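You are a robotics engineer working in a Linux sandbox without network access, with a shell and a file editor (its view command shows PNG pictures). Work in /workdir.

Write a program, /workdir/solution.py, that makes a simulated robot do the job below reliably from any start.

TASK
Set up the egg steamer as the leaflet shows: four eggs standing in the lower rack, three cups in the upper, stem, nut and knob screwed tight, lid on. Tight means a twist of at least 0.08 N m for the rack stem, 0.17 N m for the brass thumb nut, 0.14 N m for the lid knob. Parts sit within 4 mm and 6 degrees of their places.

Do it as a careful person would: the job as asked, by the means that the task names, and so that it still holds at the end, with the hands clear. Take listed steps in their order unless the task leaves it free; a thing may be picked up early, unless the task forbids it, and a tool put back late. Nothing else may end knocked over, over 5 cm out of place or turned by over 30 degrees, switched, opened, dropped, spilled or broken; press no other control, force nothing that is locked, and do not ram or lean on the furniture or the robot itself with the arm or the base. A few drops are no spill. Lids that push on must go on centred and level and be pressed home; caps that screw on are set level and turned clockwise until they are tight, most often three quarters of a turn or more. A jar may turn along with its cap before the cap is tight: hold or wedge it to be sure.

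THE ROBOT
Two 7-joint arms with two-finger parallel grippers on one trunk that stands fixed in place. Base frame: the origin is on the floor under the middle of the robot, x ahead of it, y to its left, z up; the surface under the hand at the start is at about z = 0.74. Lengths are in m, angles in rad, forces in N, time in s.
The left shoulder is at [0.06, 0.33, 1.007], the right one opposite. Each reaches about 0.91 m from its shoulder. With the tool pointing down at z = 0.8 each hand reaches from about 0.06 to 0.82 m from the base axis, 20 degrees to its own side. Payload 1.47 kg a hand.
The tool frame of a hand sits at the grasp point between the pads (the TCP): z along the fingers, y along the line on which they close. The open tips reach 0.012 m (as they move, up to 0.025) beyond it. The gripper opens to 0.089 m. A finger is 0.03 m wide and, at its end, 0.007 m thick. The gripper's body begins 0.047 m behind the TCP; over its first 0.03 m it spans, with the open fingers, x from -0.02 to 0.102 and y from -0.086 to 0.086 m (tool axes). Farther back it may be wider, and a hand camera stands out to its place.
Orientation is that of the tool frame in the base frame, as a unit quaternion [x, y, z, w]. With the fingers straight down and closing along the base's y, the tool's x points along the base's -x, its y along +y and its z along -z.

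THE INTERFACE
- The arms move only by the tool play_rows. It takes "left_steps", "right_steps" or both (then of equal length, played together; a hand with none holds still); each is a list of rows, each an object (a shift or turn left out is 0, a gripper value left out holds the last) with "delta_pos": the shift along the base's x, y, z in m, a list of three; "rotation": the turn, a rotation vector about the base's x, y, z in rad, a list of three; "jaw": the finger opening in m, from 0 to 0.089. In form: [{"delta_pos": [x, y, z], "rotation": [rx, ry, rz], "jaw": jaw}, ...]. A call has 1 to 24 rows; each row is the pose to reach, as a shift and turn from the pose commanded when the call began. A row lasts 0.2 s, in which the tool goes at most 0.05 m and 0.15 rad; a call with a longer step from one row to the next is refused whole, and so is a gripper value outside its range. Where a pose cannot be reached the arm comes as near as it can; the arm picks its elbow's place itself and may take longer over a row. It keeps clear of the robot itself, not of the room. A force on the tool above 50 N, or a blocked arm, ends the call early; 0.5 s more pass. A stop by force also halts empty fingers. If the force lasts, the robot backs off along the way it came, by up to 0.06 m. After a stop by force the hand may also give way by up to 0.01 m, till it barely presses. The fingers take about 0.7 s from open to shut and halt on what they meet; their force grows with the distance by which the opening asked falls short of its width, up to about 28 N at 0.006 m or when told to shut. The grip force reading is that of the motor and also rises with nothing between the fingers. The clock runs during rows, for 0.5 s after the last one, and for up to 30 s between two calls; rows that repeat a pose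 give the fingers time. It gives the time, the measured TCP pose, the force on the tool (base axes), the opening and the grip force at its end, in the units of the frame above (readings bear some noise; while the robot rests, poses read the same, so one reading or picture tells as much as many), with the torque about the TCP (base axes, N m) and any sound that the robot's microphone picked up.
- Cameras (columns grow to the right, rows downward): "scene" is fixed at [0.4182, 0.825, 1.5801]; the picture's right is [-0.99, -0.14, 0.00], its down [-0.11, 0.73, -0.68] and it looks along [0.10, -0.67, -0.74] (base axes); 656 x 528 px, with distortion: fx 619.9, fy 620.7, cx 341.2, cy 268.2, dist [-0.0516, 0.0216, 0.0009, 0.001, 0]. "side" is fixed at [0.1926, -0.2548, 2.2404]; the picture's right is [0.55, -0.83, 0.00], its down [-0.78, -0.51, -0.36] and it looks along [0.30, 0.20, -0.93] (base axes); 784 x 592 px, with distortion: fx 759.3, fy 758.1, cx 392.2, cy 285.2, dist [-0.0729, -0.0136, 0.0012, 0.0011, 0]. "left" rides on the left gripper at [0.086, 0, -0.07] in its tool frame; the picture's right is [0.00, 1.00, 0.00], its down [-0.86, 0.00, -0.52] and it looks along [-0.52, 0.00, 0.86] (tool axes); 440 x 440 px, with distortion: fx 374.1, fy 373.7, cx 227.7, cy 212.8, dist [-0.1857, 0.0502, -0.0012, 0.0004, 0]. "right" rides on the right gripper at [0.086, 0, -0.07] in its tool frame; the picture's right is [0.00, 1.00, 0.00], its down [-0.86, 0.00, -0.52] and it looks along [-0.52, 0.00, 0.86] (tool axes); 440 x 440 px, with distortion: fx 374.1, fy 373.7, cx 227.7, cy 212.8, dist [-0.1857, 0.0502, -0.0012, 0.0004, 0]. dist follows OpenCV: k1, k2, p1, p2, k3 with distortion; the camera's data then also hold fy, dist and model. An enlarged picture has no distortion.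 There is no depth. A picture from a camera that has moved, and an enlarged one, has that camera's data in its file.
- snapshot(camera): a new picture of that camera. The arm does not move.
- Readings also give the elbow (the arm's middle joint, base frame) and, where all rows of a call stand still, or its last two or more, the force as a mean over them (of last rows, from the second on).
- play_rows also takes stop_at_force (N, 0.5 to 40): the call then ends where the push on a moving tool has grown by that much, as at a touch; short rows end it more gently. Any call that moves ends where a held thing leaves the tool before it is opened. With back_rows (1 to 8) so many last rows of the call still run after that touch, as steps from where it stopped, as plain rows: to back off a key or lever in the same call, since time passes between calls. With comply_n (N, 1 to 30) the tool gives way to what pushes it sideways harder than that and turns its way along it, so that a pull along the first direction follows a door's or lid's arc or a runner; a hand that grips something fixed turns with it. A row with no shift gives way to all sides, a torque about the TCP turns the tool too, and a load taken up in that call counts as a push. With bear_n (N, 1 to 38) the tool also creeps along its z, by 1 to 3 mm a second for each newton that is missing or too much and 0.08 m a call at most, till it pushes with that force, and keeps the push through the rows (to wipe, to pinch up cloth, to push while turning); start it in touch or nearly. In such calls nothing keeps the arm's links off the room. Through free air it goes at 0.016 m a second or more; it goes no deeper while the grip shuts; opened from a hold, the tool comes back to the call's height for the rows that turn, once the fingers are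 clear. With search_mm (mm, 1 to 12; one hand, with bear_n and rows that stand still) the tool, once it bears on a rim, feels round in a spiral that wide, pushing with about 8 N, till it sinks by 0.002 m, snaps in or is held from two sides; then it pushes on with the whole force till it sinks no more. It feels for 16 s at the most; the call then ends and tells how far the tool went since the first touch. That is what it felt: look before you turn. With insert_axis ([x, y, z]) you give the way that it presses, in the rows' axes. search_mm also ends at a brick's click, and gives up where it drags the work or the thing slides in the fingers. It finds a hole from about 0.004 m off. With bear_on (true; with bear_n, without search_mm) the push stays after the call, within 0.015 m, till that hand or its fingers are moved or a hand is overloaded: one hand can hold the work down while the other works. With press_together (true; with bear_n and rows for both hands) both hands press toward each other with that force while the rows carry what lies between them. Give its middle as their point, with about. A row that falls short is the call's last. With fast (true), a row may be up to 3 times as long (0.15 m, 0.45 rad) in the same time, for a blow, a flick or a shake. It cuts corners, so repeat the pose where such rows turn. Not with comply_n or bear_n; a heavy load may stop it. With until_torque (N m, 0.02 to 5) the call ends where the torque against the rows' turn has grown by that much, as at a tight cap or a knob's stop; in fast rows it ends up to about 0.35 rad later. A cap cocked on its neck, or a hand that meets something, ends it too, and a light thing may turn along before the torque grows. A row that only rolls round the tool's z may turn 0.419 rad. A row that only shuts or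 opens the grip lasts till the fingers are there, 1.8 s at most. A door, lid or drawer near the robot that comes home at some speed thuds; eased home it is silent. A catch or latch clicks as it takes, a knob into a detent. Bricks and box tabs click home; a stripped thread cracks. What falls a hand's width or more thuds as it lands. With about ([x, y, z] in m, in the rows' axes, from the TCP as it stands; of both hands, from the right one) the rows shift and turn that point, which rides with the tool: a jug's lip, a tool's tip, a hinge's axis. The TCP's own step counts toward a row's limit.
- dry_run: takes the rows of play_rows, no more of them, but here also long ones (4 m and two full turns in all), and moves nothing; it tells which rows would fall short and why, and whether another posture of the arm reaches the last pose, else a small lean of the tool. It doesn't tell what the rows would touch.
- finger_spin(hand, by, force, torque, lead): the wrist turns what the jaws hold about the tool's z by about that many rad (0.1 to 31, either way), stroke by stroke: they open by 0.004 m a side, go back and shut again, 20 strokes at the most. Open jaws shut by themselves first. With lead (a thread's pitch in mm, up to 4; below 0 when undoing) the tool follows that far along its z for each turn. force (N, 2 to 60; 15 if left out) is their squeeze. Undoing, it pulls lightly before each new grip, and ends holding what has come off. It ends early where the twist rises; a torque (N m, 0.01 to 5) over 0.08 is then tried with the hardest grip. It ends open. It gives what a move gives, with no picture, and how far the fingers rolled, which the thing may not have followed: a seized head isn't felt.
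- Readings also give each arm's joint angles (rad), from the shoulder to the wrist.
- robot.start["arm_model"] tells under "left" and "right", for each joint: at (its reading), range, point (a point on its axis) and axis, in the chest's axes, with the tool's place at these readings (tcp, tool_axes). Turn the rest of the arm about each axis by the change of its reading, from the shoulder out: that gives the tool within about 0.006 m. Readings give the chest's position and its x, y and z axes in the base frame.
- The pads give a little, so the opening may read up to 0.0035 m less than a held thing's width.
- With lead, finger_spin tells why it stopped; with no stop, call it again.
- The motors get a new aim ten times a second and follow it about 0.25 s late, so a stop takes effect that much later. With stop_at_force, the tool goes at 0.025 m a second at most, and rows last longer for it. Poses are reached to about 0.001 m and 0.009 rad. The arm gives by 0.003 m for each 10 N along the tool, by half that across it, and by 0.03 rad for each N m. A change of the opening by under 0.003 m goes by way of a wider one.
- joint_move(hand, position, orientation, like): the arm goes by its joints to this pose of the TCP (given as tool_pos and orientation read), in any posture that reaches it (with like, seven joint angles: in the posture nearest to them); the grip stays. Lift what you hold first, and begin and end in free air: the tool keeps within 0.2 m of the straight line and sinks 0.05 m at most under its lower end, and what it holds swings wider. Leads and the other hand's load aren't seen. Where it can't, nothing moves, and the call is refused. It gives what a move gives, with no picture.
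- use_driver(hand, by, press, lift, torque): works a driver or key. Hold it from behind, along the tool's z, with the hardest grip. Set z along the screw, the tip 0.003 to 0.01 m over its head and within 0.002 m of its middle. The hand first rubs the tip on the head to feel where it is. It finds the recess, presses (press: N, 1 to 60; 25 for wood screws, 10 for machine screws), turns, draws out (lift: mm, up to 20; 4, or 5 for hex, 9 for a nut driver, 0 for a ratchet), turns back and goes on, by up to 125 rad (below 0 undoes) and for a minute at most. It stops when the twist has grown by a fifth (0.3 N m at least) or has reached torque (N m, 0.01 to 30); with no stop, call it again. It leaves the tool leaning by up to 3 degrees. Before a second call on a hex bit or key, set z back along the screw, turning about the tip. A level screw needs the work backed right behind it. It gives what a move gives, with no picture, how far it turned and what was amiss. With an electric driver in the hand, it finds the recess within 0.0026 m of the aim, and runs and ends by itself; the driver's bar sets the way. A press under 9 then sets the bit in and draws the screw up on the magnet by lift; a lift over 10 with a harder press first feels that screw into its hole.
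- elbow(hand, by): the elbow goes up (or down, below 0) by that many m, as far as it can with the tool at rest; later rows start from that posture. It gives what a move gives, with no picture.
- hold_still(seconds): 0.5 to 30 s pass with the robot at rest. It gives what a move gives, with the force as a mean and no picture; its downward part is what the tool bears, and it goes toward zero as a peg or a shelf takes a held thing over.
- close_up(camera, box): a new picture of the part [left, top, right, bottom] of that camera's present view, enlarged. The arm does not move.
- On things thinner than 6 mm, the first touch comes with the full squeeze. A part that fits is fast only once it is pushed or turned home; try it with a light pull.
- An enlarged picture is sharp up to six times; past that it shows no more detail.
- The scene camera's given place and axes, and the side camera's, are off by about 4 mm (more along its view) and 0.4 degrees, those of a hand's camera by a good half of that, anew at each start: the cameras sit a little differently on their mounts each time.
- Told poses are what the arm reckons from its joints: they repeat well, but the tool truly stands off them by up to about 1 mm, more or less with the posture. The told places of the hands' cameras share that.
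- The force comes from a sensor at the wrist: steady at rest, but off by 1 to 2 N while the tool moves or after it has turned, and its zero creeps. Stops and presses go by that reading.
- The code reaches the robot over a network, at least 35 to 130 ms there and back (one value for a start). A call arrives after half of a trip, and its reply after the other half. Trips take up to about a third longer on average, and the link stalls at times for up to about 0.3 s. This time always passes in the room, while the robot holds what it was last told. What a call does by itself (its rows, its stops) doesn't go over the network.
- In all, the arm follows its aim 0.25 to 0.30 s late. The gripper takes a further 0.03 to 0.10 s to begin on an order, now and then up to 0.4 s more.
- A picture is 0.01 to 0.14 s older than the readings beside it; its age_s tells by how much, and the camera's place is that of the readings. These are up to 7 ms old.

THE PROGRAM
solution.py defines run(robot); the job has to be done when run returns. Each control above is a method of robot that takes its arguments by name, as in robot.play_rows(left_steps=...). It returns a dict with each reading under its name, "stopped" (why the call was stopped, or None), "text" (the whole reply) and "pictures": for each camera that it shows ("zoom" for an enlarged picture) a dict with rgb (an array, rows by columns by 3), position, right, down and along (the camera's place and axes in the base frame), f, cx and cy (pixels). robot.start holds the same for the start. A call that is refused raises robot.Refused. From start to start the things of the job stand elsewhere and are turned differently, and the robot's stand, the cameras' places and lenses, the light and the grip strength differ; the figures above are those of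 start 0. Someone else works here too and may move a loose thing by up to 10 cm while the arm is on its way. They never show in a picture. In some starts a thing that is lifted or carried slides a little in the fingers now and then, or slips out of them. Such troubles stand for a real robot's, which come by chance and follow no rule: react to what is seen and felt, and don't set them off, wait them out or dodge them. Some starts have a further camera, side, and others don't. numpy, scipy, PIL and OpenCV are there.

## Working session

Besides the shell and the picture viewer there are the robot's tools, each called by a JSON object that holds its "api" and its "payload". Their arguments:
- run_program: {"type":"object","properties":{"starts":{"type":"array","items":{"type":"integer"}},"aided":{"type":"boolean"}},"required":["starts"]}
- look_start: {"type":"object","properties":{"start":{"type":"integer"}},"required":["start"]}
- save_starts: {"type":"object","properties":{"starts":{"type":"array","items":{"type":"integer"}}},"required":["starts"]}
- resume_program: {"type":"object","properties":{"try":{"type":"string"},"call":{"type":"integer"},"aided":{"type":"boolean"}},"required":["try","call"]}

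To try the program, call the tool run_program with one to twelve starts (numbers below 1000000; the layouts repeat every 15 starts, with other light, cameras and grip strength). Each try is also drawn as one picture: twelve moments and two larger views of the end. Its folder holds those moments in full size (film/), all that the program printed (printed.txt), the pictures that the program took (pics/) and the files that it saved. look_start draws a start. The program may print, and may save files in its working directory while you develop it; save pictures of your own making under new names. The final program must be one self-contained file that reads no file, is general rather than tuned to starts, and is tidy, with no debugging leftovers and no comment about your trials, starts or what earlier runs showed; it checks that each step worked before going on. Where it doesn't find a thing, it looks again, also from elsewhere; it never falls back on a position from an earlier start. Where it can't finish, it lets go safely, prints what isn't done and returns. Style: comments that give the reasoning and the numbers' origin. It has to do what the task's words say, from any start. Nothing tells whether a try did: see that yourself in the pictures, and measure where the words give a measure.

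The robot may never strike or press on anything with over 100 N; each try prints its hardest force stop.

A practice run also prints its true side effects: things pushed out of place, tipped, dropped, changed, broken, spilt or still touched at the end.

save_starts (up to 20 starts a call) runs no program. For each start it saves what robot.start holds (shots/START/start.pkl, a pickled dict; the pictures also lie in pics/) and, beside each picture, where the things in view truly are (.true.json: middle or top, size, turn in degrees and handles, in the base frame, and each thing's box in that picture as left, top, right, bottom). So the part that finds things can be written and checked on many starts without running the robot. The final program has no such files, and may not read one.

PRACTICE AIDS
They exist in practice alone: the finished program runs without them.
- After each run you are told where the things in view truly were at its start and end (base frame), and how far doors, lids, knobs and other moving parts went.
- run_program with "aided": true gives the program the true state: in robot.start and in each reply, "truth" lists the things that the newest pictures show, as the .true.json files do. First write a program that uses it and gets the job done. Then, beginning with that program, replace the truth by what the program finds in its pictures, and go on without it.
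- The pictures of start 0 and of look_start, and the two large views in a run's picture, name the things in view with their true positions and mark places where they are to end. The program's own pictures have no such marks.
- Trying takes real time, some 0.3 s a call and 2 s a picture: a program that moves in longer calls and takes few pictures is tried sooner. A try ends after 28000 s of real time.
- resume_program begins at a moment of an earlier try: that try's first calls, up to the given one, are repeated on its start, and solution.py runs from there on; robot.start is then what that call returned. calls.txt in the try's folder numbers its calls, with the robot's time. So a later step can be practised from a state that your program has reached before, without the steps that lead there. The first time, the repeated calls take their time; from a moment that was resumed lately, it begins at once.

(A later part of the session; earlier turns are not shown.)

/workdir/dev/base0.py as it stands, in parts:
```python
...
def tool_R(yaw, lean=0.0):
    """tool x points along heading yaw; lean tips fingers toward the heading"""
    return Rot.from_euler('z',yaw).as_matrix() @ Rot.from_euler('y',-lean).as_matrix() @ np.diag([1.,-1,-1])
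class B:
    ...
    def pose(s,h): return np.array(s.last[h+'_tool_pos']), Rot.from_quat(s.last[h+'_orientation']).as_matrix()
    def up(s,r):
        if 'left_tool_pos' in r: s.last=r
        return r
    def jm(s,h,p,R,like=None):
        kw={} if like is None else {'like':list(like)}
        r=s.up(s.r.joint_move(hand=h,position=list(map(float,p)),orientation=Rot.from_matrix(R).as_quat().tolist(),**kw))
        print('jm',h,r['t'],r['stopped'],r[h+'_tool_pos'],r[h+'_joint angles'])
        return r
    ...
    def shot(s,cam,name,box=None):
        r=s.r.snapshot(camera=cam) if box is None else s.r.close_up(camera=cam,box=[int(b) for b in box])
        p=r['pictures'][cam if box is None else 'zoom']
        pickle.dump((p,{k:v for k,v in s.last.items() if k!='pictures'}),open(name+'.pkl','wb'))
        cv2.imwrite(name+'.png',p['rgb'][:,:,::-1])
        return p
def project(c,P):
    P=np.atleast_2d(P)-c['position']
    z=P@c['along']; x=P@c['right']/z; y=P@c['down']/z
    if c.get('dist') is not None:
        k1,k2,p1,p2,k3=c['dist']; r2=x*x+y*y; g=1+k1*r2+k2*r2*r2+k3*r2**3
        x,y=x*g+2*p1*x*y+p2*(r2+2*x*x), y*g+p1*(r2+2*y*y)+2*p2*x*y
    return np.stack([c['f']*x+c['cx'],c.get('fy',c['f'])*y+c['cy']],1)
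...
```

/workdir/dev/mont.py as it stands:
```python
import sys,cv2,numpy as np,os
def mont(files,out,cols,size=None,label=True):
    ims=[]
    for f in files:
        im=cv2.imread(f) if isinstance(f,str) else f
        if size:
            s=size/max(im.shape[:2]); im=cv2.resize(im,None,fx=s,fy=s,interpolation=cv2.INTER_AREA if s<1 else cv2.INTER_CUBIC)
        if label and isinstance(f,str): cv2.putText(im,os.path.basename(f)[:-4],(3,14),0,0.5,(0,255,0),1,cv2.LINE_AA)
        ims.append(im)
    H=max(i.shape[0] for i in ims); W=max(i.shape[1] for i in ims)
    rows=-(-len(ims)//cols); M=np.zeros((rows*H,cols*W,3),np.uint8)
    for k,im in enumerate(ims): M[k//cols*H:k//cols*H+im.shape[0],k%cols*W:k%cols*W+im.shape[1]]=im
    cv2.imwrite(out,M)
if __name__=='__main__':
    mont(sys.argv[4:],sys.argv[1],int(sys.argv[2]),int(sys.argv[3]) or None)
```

View /tmp/a.png

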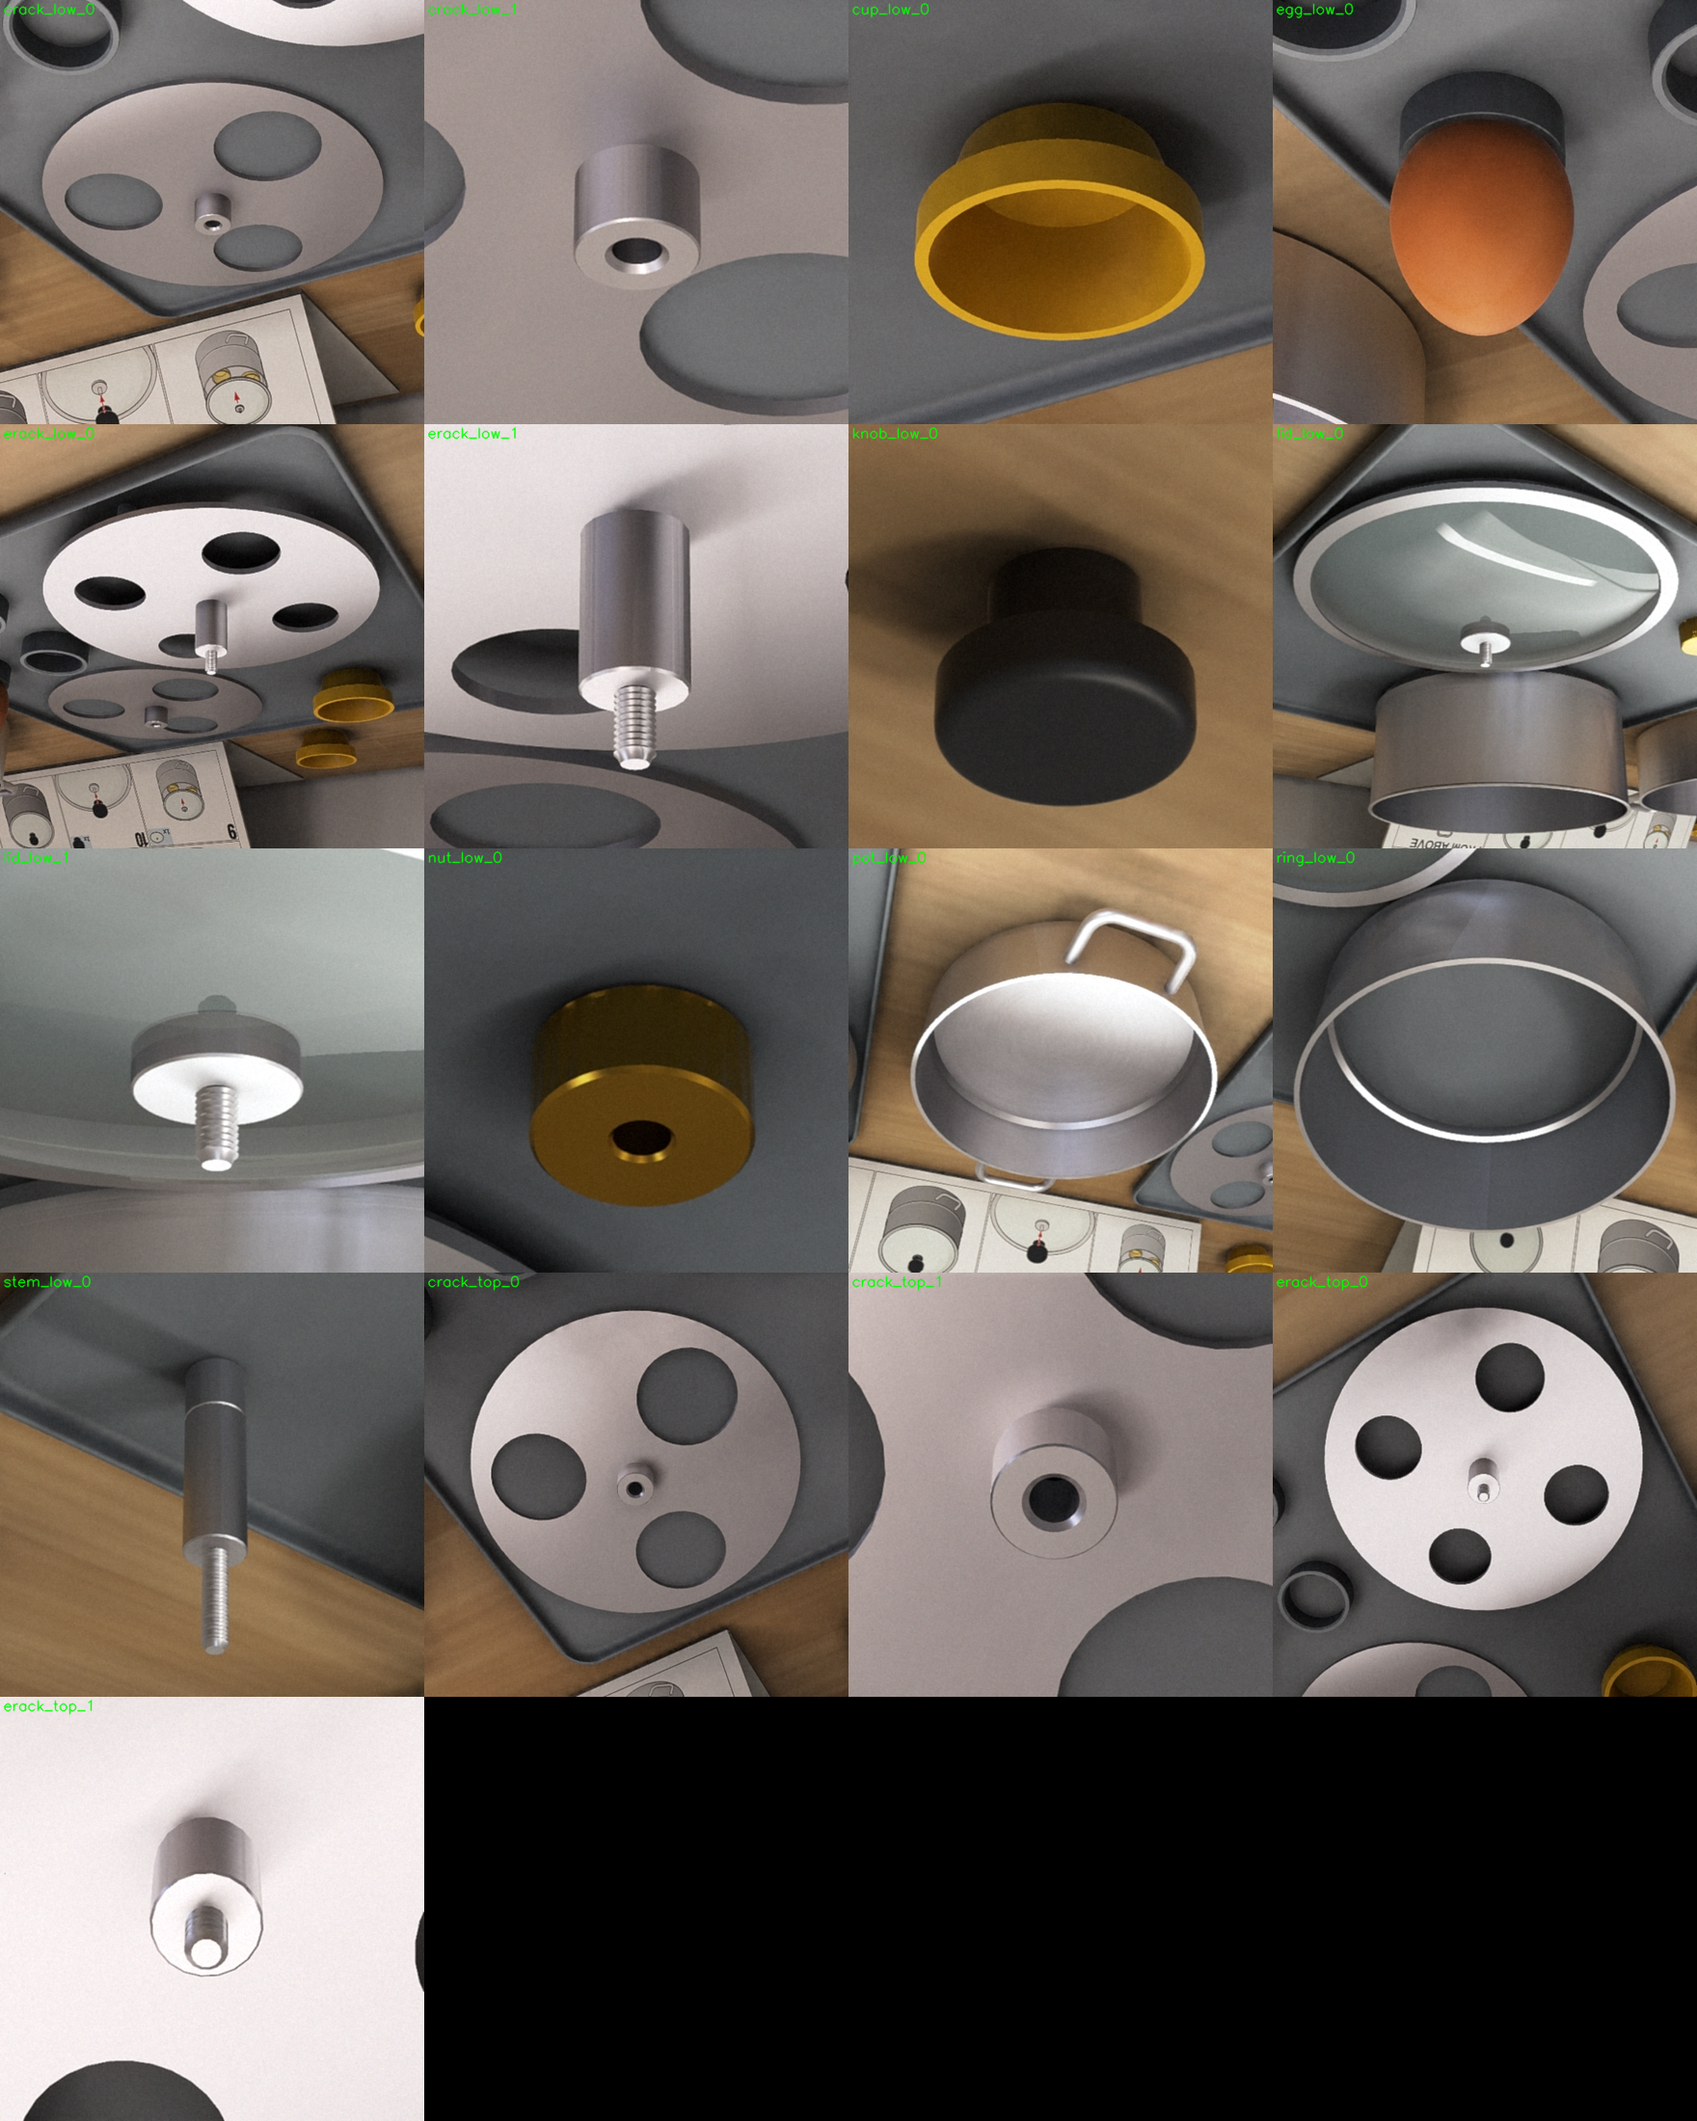

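View /tmp/b.png

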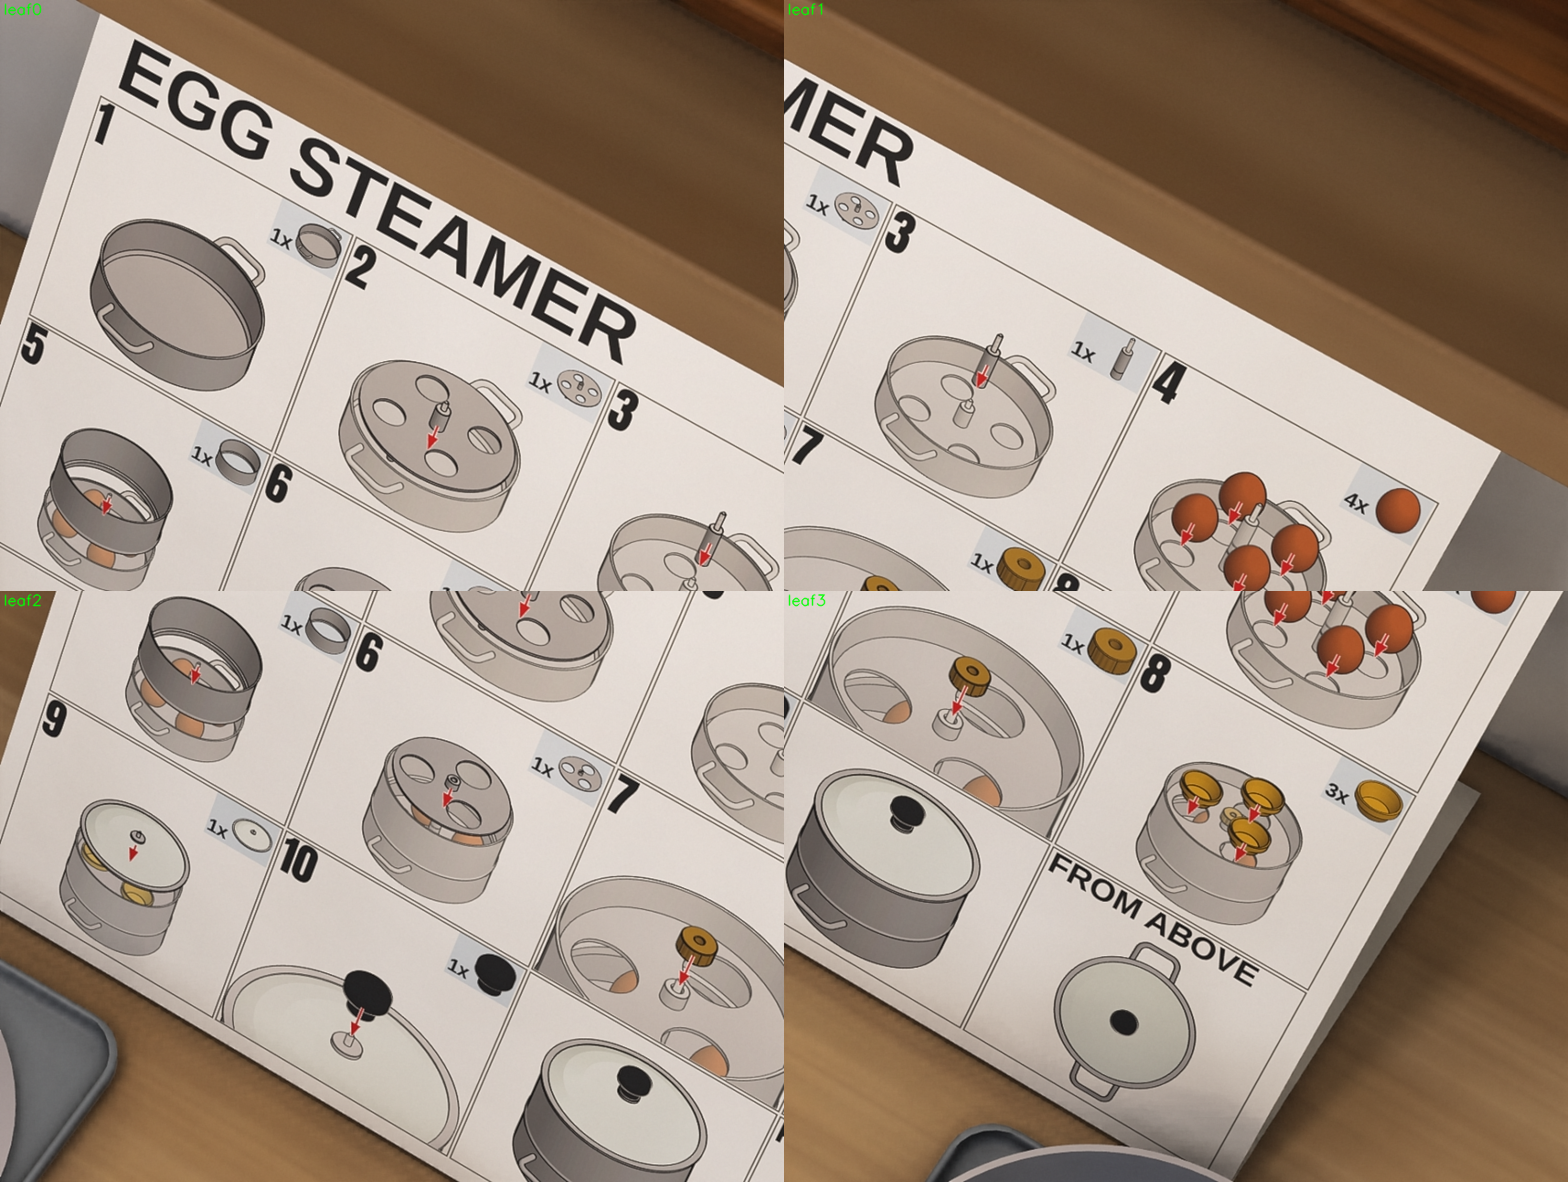

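```bash
cd /workdir
cat > dev/measure.py <<'E'
import numpy as np, cv2, pickle, sys
from scipy.optimize import least_squares
from scipy.ndimage import map_coordinates
from scipy.spatial.transform import Rotation as Rot
sys.path.insert(0,'/workdir/dev')
from base0 import project
from mont import mont
D='/workdir/runs/003_start0/'
def load(n):
    p,l=pickle.load(open(D+n+'.pkl','rb')); p=dict(p)
    p['L']=cv2.GaussianBlur(np.log(p['rgb'].astype(np.float32)+12),(0,0),0.8)
    return p
def arc(c,cam,r,z,part,n=80):
    az=np.arctan2(*(cam['position']-c)[[1,0]])
    lo,hi={'all':(-180,180),'near':(-75,75),'far':(105,255),'wide':(-115,115),'fwide':(70,290),'sides':(50,310)}[part]
    a=az+np.radians(np.linspace(lo,hi,n))
    return c+np.stack([r*np.cos(a),r*np.sin(a),z+0*a],1), np.stack([-np.sin(a),np.cos(a),0*a],1)
def snap(cam,P,T,w):
    u=project(cam,P); t=project(cam,P+1e-4*T)-u; t/=np.linalg.norm(t,axis=1)[:,None]; n=np.stack([t[:,1],-t[:,0]],1)
    s=np.arange(-w-1,w+1.01,0.25)
    q=u[:,None]+s[None,:,None]*n[:,None]
    v=np.stack([map_coordinates(cam['L'][:,:,k],[q[...,1],q[...,0]],order=1,mode='nearest') for k in range(3)],-1)
    g=np.linalg.norm(v[:,8:]-v[:,:-8],axis=2); s=s[4:-4]
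    k=(g*np.exp(-0.5*(s/w)**2)).argmax(1)
    return u+s[k][:,None]*n,n,g[np.arange(len(k)),k]
def fit(names,c0,par,circles,free,ws=(6,3,2,1.5),out=None,shift=True):
    """circles(par)-> list of (dx,dy,r,z,part) in mm; each view pose gets its own 2D shift"""
    cams=[load(n) for n in names]; keys=list(free); views=sorted({n[:-2] for n in names})
    x=np.r_[[par[k] for k in keys],np.zeros(2*len(views))]
    def model(x,i):
        p=dict(par); p.update(zip(keys,x)); j=views.index(names[i][:-2]); s=x[len(keys)+2*j:][:2]*1e-3
        c=np.array(c0)+s[0]*cams[i]['right']+s[1]*cams[i]['down']
        A=[arc(c+[dx*1e-3,dy*1e-3,0],cams[i],r*1e-3,z*1e-3,pt) for dx,dy,r,z,pt in circles(p,names[i])]
        return np.vstack([a[0] for a in A]),np.vstack([a[1] for a in A])
    # coarse shift per view
    for j,vn in enumerate(views):
        i=[k for k,n in enumerate(names) if n[:-2]==vn][0]; best=-1
        for a in np.arange(-5,5.1,.5):
            for b in np.arange(-5,5.1,.5):
                y=x.copy(); y[len(keys)+2*j:len(keys)+2*j+2]=a,b
                sc=np.minimum(snap(cams[i],*model(y,i),0.5)[2],0.25).mean()
                if sc>best: best,xb=sc,y
        x=xb
    for w in ws:
        obs=[snap(cams[i],*model(x,i),w) for i in range(len(cams))]
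        def res(y):
            out=[]
            for i,(q,n,g) in enumerate(obs):
                ok=(q>2).all(1)&(q<437).all(1)
                out.append(((project(cams[i],model(y,i)[0])-q)*n).sum(1)*np.minimum(g/0.15,1)*ok)
            return np.concatenate(out+[0.05*(y-x)])
        r=least_squares(res,x,loss='cauchy',f_scale=0.5); x=r.x
    print(names[0],{k:round(float(v),2) for k,v in zip(keys,x)},'shift',x[len(keys):].round(2),'med',np.median(abs(r.fun)).round(2))
    ims=[]
    for i,c in enumerate(cams):
        im=np.ascontiguousarray(c['rgb'][:,:,::-1])
        for u in project(c,model(x,i)[0])[::2]: cv2.circle(im,(int(u[0]*16),int(u[1]*16)),10,(0,255,0),-1,cv2.LINE_AA,4)
        ims.append(im)
    return ims
if __name__=='__main__':
  ims=[]
  def cr(p,n):
    o=[(0,0,p['rb'],p['zb'],'all'),(0,0,p['rc'],p['zb'],'all')]
    if n.endswith('0'): o+=[(0,0,p['R'],3,'far')]+[(p['Rh']*np.cos(a),p['Rh']*np.sin(a),p['rh'],3,'all') for a in np.radians([0,120,240])]
    else: o+=[(0,0,p['rb2'],3,'near')]
    return o
  ims+=fit(['crack_top_0','crack_top_1','crack_low_0','crack_low_1'],[0.724,0.242,0.744],dict(rb=8,rb2=8,zb=16,rc=4.1,R=83,Rh=50,rh=21.5),cr,['rb','rb2','zb','rc','R','Rh','rh'])[::3]
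  def er(p,n):
    o=[(0,0,p['rp'],p['zp'],'wide'),(0,0,p['rt'],51,'all'),(0,0,p['rp'],p['zd'],'near')]
    if n.endswith('0'): o+=[(0,0,p['R'],p['zd'],'all')]+[(p['Rh']*np.cos(a),p['Rh']*np.sin(a),p['rh'],p['zd'],'all') for a in np.radians([45,135,225,315])]
    return o
  ims+=fit(['erack_top_0','erack_top_1','erack_low_0','erack_low_1'],[0.576,0.378,0.744],dict(rp=7.5,zp=40,rt=2,zd=18,R=83,Rh=50,rh=17),er,['rp','zp','rt','zd','R','Rh','rh'])[::3]
  ims+=fit(['cup_low_0'],[0.741,0.395,0.744],dict(ro=26,ri=23.5,z1=16,r0=18),lambda p,n:[(0,0,p['ro'],25,'all'),(0,0,p['ri'],25,'all'),(0,0,p['ro'],p['z1'],'near'),(0,0,p['r0'],0,'near')],['ro','ri','z1','r0'])
  ims+=fit(['nut_low_0'],[0.538,-0.193,0.744],dict(ro=12.5,ri=4,z=13),lambda p,n:[(0,0,p['ro'],p['z'],'all'),(0,0,p['ri'],p['z'],'all'),(0,0,p['ro'],0,'near')],['ro','ri','z'])
  ims+=fit(['pot_low_0'],[0.65,0.03,0.74],dict(ro=89.5,ri=87,r0=89),lambda p,n:[(0,0,p['ro'],52,'all'),(0,0,p['ri'],52,'all'),(0,0,p['r0'],0,'near')],['ro','ri','r0'])
  ims+=fit(['ring_low_0'],[0.718,-0.187,0.744],dict(ro=89.5,ri=87,z1=8,r2=83.5,z2=10),lambda p,n:[(0,0,p['ro'],78,'all'),(0,0,p['ri'],78,'all'),(0,0,p['ro'],p['z1'],'near'),(0,0,p['r2'],p['z2'],'far'),(0,0,p['ri'],p['z2'],'far')],['ro','ri','z1','r2','z2'])
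  def lid(p,n):
    o=[(0,0,p['rb'],p['zb'],'all'),(0,0,2,42,'all'),(0,0,p['rb'],p['zb0'],'near')]
    if n.endswith('0'): o+=[(0,0,p['R'],p['zr'],'wide'),(0,0,p['Ri'],p['zr'],'wide'),(0,0,p['R'],p['z0'],'near')]
    return o
  ims+=fit(['lid_low_0','lid_low_1'],[0.583,-0.312,0.744],dict(rb=12,zb=31,zb0=26,R=91,Ri=83,zr=11,z0=8),lid,['rb','zb','zb0','R','Ri','zr','z0'])
  ims+=fit(['stem_low_0'],[0.775,-0.355,0.744],dict(r=7.5,z1=14,z2=51),lambda p,n:[(0,0,p['r'],0,'near'),(0,0,p['r'],p['z1'],'near'),(0,0,p['r'],p['z2'],'wide'),(0,0,2,77,'all')],['r','z1','z2'])
  ims+=fit(['knob_low_0'],[0.888,-0.384,0.74],dict(r=11,R=18,z1=13,z2=25),lambda p,n:[(0,0,p['r'],0,'near'),(0,0,p['R'],p['z1'],'near'),(0,0,p['R']-.5,p['z2'],'far')],['r','R','z1','z2'])
  mont(ims,'/tmp/a.png',4)
E
python3 dev/measure.py
```

```text
crack_top_0 {'rb': 8.63, 'rb2': 8.82, 'zb': 15.18, 'rc': 3.44, 'R': 82.24, 'Rh': 48.48, 'rh': 23.8} shift [-1.78 -1.45 -1.5  -1.42] med 0.24
erack_top_0 {'rp': 7.59, 'zp': 41.29, 'rt': 2.48, 'zd': 16.9, 'R': 81.96, 'Rh': 50.24, 'rh': 16.78} shift [-1.55 -2.94 -1.36 -2.12] med 0.26
cup_low_0 {'ro': 26.8, 'ri': 24.2, 'z1': 16.03, 'r0': 17.91} shift [-1.67 -1.43] med 0.01
nut_low_0 {'ro': 13.26, 'ri': 3.36, 'z': 12.09} shift [1.48 3.98] med 0.22
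pot_low_0 {'ro': 92.29, 'ri': 89.29, 'r0': 90.35} shift [0.85 4.28] med 0.24
ring_low_0 {'ro': 89.38, 'ri': 89.42, 'z1': 10.07, 'r2': 83.55, 'z2': 9.47} shift [0.36 4.67] med 0.22
lid_low_0 {'rb': 12.28, 'zb': 32.45, 'zb0': 26.5, 'R': 93.7, 'Ri': 85.48, 'zr': 10.61, 'z0': 10.45} shift [-0.2   2.24] med 0.26
stem_low_0 {'r': 7.41, 'z1': 13.41, 'z2': 52.08} shift [0.17 3.93] med 0.19
knob_low_0 {'r': 11.15, 'R': 17.81, 'z1': 12.64, 'z2': 25.19} shift [0.44 4.24] med 0.2
```

View /tmp/a.png

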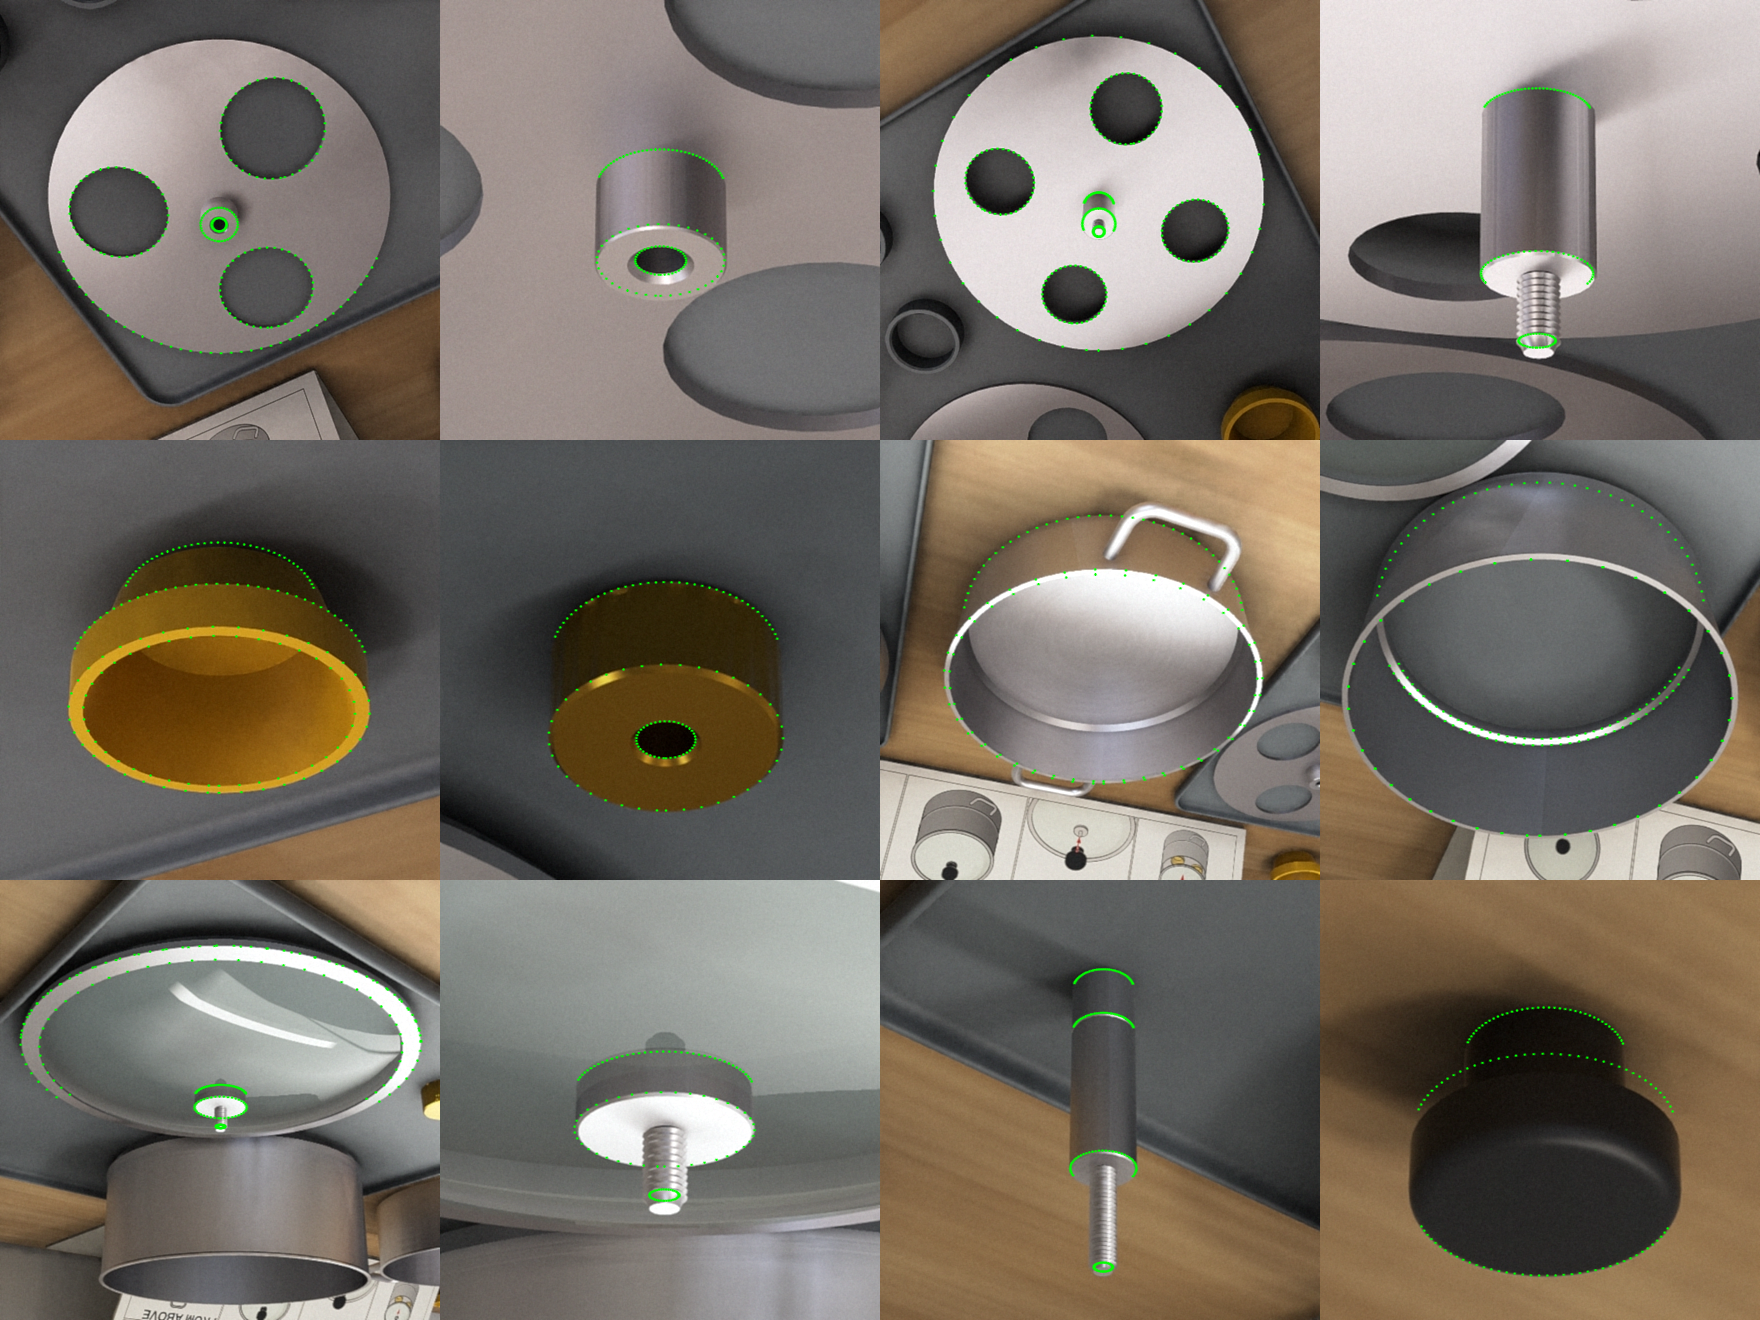

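```bash
cd /workdir; cat >> dev/base0.py <<'E'
SH={'left':np.array([0.06,0.33,1.007]),'right':np.array([0.06,-0.33,1.007])}
def head(h,p): return np.arctan2(p[1]-SH[h][1],p[0]-SH[h][0])
def tip(w):
    y=0.035465-(0.089-w)/2
    return 0.012+np.sqrt(0.055**2-y*y)-0.042039
def short(r,h):
    skip=('left_' if h=='right' else 'right_','chest')
    print('   |',' ; '.join(l for l in r['text'].split('\n') if not l.startswith(skip) and 'elbow' not in l and 'joints allow' not in l and 'joint angles' not in l).replace(h+'_',''))
def mv(b,h,p,R=None,jaw=None,step=0.045,show=False,**kw):
    p0,R0=b.pose(h); R=R0 if R is None else R
    d=np.array(p)-p0; w=Rot.from_matrix(R@R0.T).as_rotvec()
    n=max(1,int(np.ceil(max(np.linalg.norm(d)/step,np.linalg.norm(w)/0.14))))
    if n>24:
        mv(b,h,p0+d/2,Rot.from_rotvec(w/2).as_matrix()@R0,jaw,step,show,**kw); return mv(b,h,p,R,jaw,step,show,**kw)
    rows=[dict(delta_pos=(d*k/n).tolist(),rotation=(w*k/n).tolist(),**({} if jaw is None else {'jaw':jaw})) for k in range(1,n+1)]
    r=b.up(b.r.play_rows(**{h+'_steps':rows},**kw))
    p1,R1=b.pose(h)
    print('mv',h,'err',((p1-p)*1e3).round(1),'rot',np.degrees(Rot.from_matrix(R1@R.T).as_rotvec()).round(2),'F',r[h+'_force'],'w',r[h+'_gripper_width'],'q',np.round(r[h+'_joint angles'],2))
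    if show or r['stopped']: short(r,h)
    return r
def jaw(b,h,w):
    r=b.up(b.r.play_rows(**{h+'_steps':[{'jaw':w}]})); print('jaw',w); short(r,h); return r
def home(b,h):
    s=1 if h=='left' else -1
    b.jm(h,[0.5,s*0.33,1.0],tool_R(0),like=[0,0,0,2.0,0,1.2,0])
E
cat dev/base0.py > solution.py; cat >> solution.py <<'E'
def run(robot):
    b=B(robot)
    home(b,'left'); home(b,'right')
    h='left'
    for w in (0.089,0.06,0.03,0.0):
        jaw(b,h,w); b.shot(h,f'fing{int(w*1000)}_0',[0,220,220,440]); b.shot(h,f'fing{int(w*1000)}_1',[120,220,340,440])
    pot=np.array([0.65,0.03,0.74]); rack=np.array([0.576,0.378,0.744])
    R=tool_R(-0.45,np.radians(6))
    g=rack+[0,0,0.023]-R[:,2]*0.025
    mv(b,h,g+[0,0,0.08],R,jaw=0.04); b.shot(h,'a1')
    mv(b,h,g,R,stop_at_force=5); mv(b,h,g,R)
    jaw(b,h,0.0); b.shot(h,'a2')
    mv(b,h,g+[0,0,0.07],R); short(b.up(robot.hold_still(seconds=0.5)),h); b.shot(h,'a3')
    t=g-rack+pot
    mv(b,h,t+[0,0,0.07],R); mv(b,h,t+[0,0,0.02],R); b.shot(h,'a4')
    mv(b,h,t+[0,0,-0.005],R,stop_at_force=3,step=0.002,show=True)
    jaw(b,h,0.04); mv(b,h,t+[0,0,0.12],R); b.shot(h,'a5')
    mv(b,h,[0.45,0.35,1.0],tool_R(0))
    h='right'
    stem=np.array([0.775,-0.355,0.744]); R=tool_R(0,np.radians(10))
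    g=stem+[0,0,0.025]-R[:,2]*0.025
    mv(b,h,g+[0,0,0.13],R,jaw=0.04); mv(b,h,g+[0,0,0.07],R); b.shot(h,'b1')
    mv(b,h,g,R,stop_at_force=5); mv(b,h,g,R)
    jaw(b,h,0.0); b.shot(h,'b2')
    mv(b,h,g+[0,0,0.1],R); b.shot(h,'b3')
    st=np.array([0.42,-0.3,0.74]); t=g-stem+st
    mv(b,h,t+[0,0,0.1],R); mv(b,h,t+[0,0,0.008],R)
    mv(b,h,t+[0,0,-0.005],R,stop_at_force=2,step=0.002,show=True)
    jaw(b,h,0.04); b.shot(h,'b4')
    R=tool_R(0.5); g=st+[0,0,0.05]
    mv(b,h,g,R); mv(b,h,g,R); jaw(b,h,0); b.shot(h,'b5')
    mv(b,h,g+[0,0,0.1],R)
    t=pot+[0,0,0.05+0.065]
    mv(b,h,t+[0,0,0.02],R);mv(b,h,t,R);mv(b,h,t,R); b.shot(h,'b6')
    mv(b,h,t+[0,0,-0.02],R,stop_at_force=2,step=0.001,show=True); b.shot(h,'b7')
    b.shot('scene','b8',[220,170,340,290])
E
```

```text
(no output)
```

{"api": "run_program", "payload": {"starts": [0], "aided": true}}

```text
start 0: the program ran to its end; ended at 72 s after 57 calls; force stops 0; side effects: st stem is still touched; picture: runs/004_start0/film.png
truly, at the start (base frame, m): steamer pot middle [0.65, 0.03, 0.766], turned -90.0 degrees; egg rack middle [0.576, 0.378, 0.769], turned -90.0 degrees; steamer ring middle [0.718, -0.187, 0.783], turned -90.0 degrees; cup rack middle [0.724, 0.242, 0.752], turned -90.0 degrees; glass steamer lid middle [0.583, -0.312, 0.765], turned -90.0 degrees; brown hen egg middle [0.434, 0.058, 0.768], turned 13.0 degrees; brown hen egg middle [0.428, 0.235, 0.768], turned 85.0 degrees; brown hen egg middle [0.451, 0.159, 0.768], turned 83.0 degrees; brown hen egg middle [0.596, 0.186, 0.775], turned -90.0 degrees; poaching cup middle [0.741, 0.395, 0.756], turned -119.0 degrees; poaching cup middle [0.878, 0.323, 0.752], turned 100.0 degrees; poaching cup middle [0.424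, -0.097, 0.752], turned -93.0 degrees; rack stem middle [0.775, -0.355, 0.782], turned -90.0 degrees; brass thumb nut middle [0.538, -0.193, 0.75], turned 4.0 degrees; lid knob middle [0.888, -0.384, 0.753], turned 107.0 degrees; grey lid tray middle [0.65, -0.25, 0.747], turned -90.0 degrees
truly, at the end (base frame, m): steamer pot middle [0.65, 0.03, 0.766], turned -90.0 degrees; egg rack middle [0.651, 0.03, 0.77], turned -90.0 degrees; steamer ring middle [0.718, -0.187, 0.783], turned -90.0 degrees; cup rack middle [0.724, 0.242, 0.752], turned -90.0 degrees; glass steamer lid middle [0.583, -0.312, 0.765], turned -90.0 degrees; brown hen egg middle [0.434, 0.058, 0.768], turned 13.0 degrees; brown hen egg middle [0.428, 0.235, 0.768], turned 85.0 degrees; brown hen egg middle [0.451, 0.159, 0.768], turned 83.0 degrees; brown hen egg middle [0.596, 0.186, 0.775], turned -90.0 degrees; poaching cup middle [0.741, 0.395, 0.756], turned -119.0 degrees; poaching cup middle [0.878, 0.323, 0.752], turned 100.0 degrees; poaching cup middle [0.424, -0.097, 0.752], turned -93.0 degrees; rack stem middle [0.651, 0.03, 0.827], turned -90.0 degrees; brass thumb nut middle [0.538, -0.193, 0.75], turned 4.0 degrees; lid knob middle [0.888, -0.384, 0.753], turned 107.0 degrees; steamer leaflet middle [0.93, 0.03, 0.873], turned -90.0 degrees
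 0.03  1.03 -0.05]
mv right err [1.5 0.  0.9] rot [-0.12  0.02  0.1 ] F [0.1, -0.1, -1.1] w 0.0148 q [ 0.07 -0.39  0.02  2.71 -0.01  0.64  0.1 ]
mv right err [-0.5  0.2  0.1] rot [ 0.03 -0.21 -0.34] F [-0.1, 0.2, -0.6] w 0.0148 q [ 0.05 -0.1   0.04  2.8  -0.05  0.26  0.14]
mv right err [0.  0.3 4.8] rot [-0.01 -0.21  0.11] F [-0.4, -0.4, 0.2] w 0.0148 q [ 0.05 -0.07  0.04  2.8  -0.05  0.23  0.13]
   | t: 55.5 ; tool_pos: [0.4157, -0.2997, 0.7894] ; orientation: [0.996, 0.001, 0.089, 0.0] ; force: [-0.4, -0.4, 0.2] ; ft_torque: [0.04, -0.05, 0.01] ; gripper_width: 0.0148 ; gripper_force: 28.4 ; stopped in row 7 (right hand): the force on the tool changed by as much as was asked; the commanded pose now lies on the row's line, as far along as the tool got
jaw 0.04
   | t: 57.5 ; tool_pos: [0.4157, -0.2997, 0.7894] ; orientation: [0.996, 0.001, 0.089, 0.0] ; force: [-0.2, -0.1, -0.3] ; mean force: [-0.24, -0.13, -0.22] ; ft_torque: [0.01, -0.04, 0.0] ; gripper_width: 0.04 ; gripper_force: 0.0
mv right err [-0.4 -0.5 -0.2] rot [-0.11 -0.03 -0.16] F [-0.6, 0.1, -0.6] w 0.04 q [ 0.08  0.    0.    2.64 -0.    0.5  -0.41]
mv right err [ 0.2 -0.4 -0.3] rot [-0.11 -0.03  0.31] F [-0.5, 0.1, -0.8] w 0.04 q [ 0.08  0.    0.    2.64 -0.    0.5  -0.42]
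jaw 0
   | t: 61.2 ; tool_pos: [0.4202, -0.3004, 0.7895] ; orientation: [0.968, 0.25, 0.0, 0.001] ; force: [-0.4, 0.2, -0.9] ; mean force: [-0.43, 0.18, -0.88] ; ft_torque: [-0.04, -0.03, 0.0] ; gripper_width: 0.0148 ; gripper_force: 27.5
mv right err [-0.7  0.4 -0.1] rot [ 0.17  0.28 -0.27] F [-0.2, 0.0, -1.8] w 0.0148 q [ 0.08 -0.26  0.    2.54  0.    0.86 -0.42]
mv right err [0.9 0.  1.4] rot [-0.22 -0.06  0.17] F [0.3, 0.3, -0.9] w 0.0148 q [ 0.47  0.93  0.16  0.92 -0.14  1.3   0.1 ]
mv right err [-0.7  0.1 -1.4] rot [ 0.36 -0.03 -0.27] F [-0.4, 0.2, -2.1] w 0.0148 q [ 0.46  0.92  0.16  0.99 -0.13  1.23  0.11]
mv right err [-0.4  0.   0.4] rot [-0.19 -0.17  0.31] F [-0.3, 0.2, -1.6] w 0.0148 q [ 0.47  0.93  0.16  0.98 -0.14  1.24  0.1 ]
mv right err [ 0.4 -0.6  3. ] rot [-0.11 -0.03  0.17] F [-0.1, 0.1, 0.2] w 0.0148 q [ 0.46  0.95  0.16  1.   -0.14  1.2   0.1 ]
   | t: 71.9 ; tool_pos: [0.6504, 0.0294, 0.838] ; orientation: [0.969, 0.249, 0.0, 0.001] ; force: [-0.1, 0.1, 0.2] ; ft_torque: [-0.02, -0.01, -0.01] ; gripper_width: 0.0148 ; gripper_force: 27.5 ; stopped in row 20 (right hand): the force on the tool changed by as much as was asked; the commanded pose now lies on the row's line, as far along as the tool got
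```

```bash
cd /workdir; d=$(ls -d runs/* | tail -1); cd $d; python3 ../../dev/mont.py /tmp/a.png 6 300 fing*.png a?.png b?.png; tail -3 calls.txt
```

```text
55 71.9 s play_rows
56 72.0 s snapshot
57 72.1 s close_up
```

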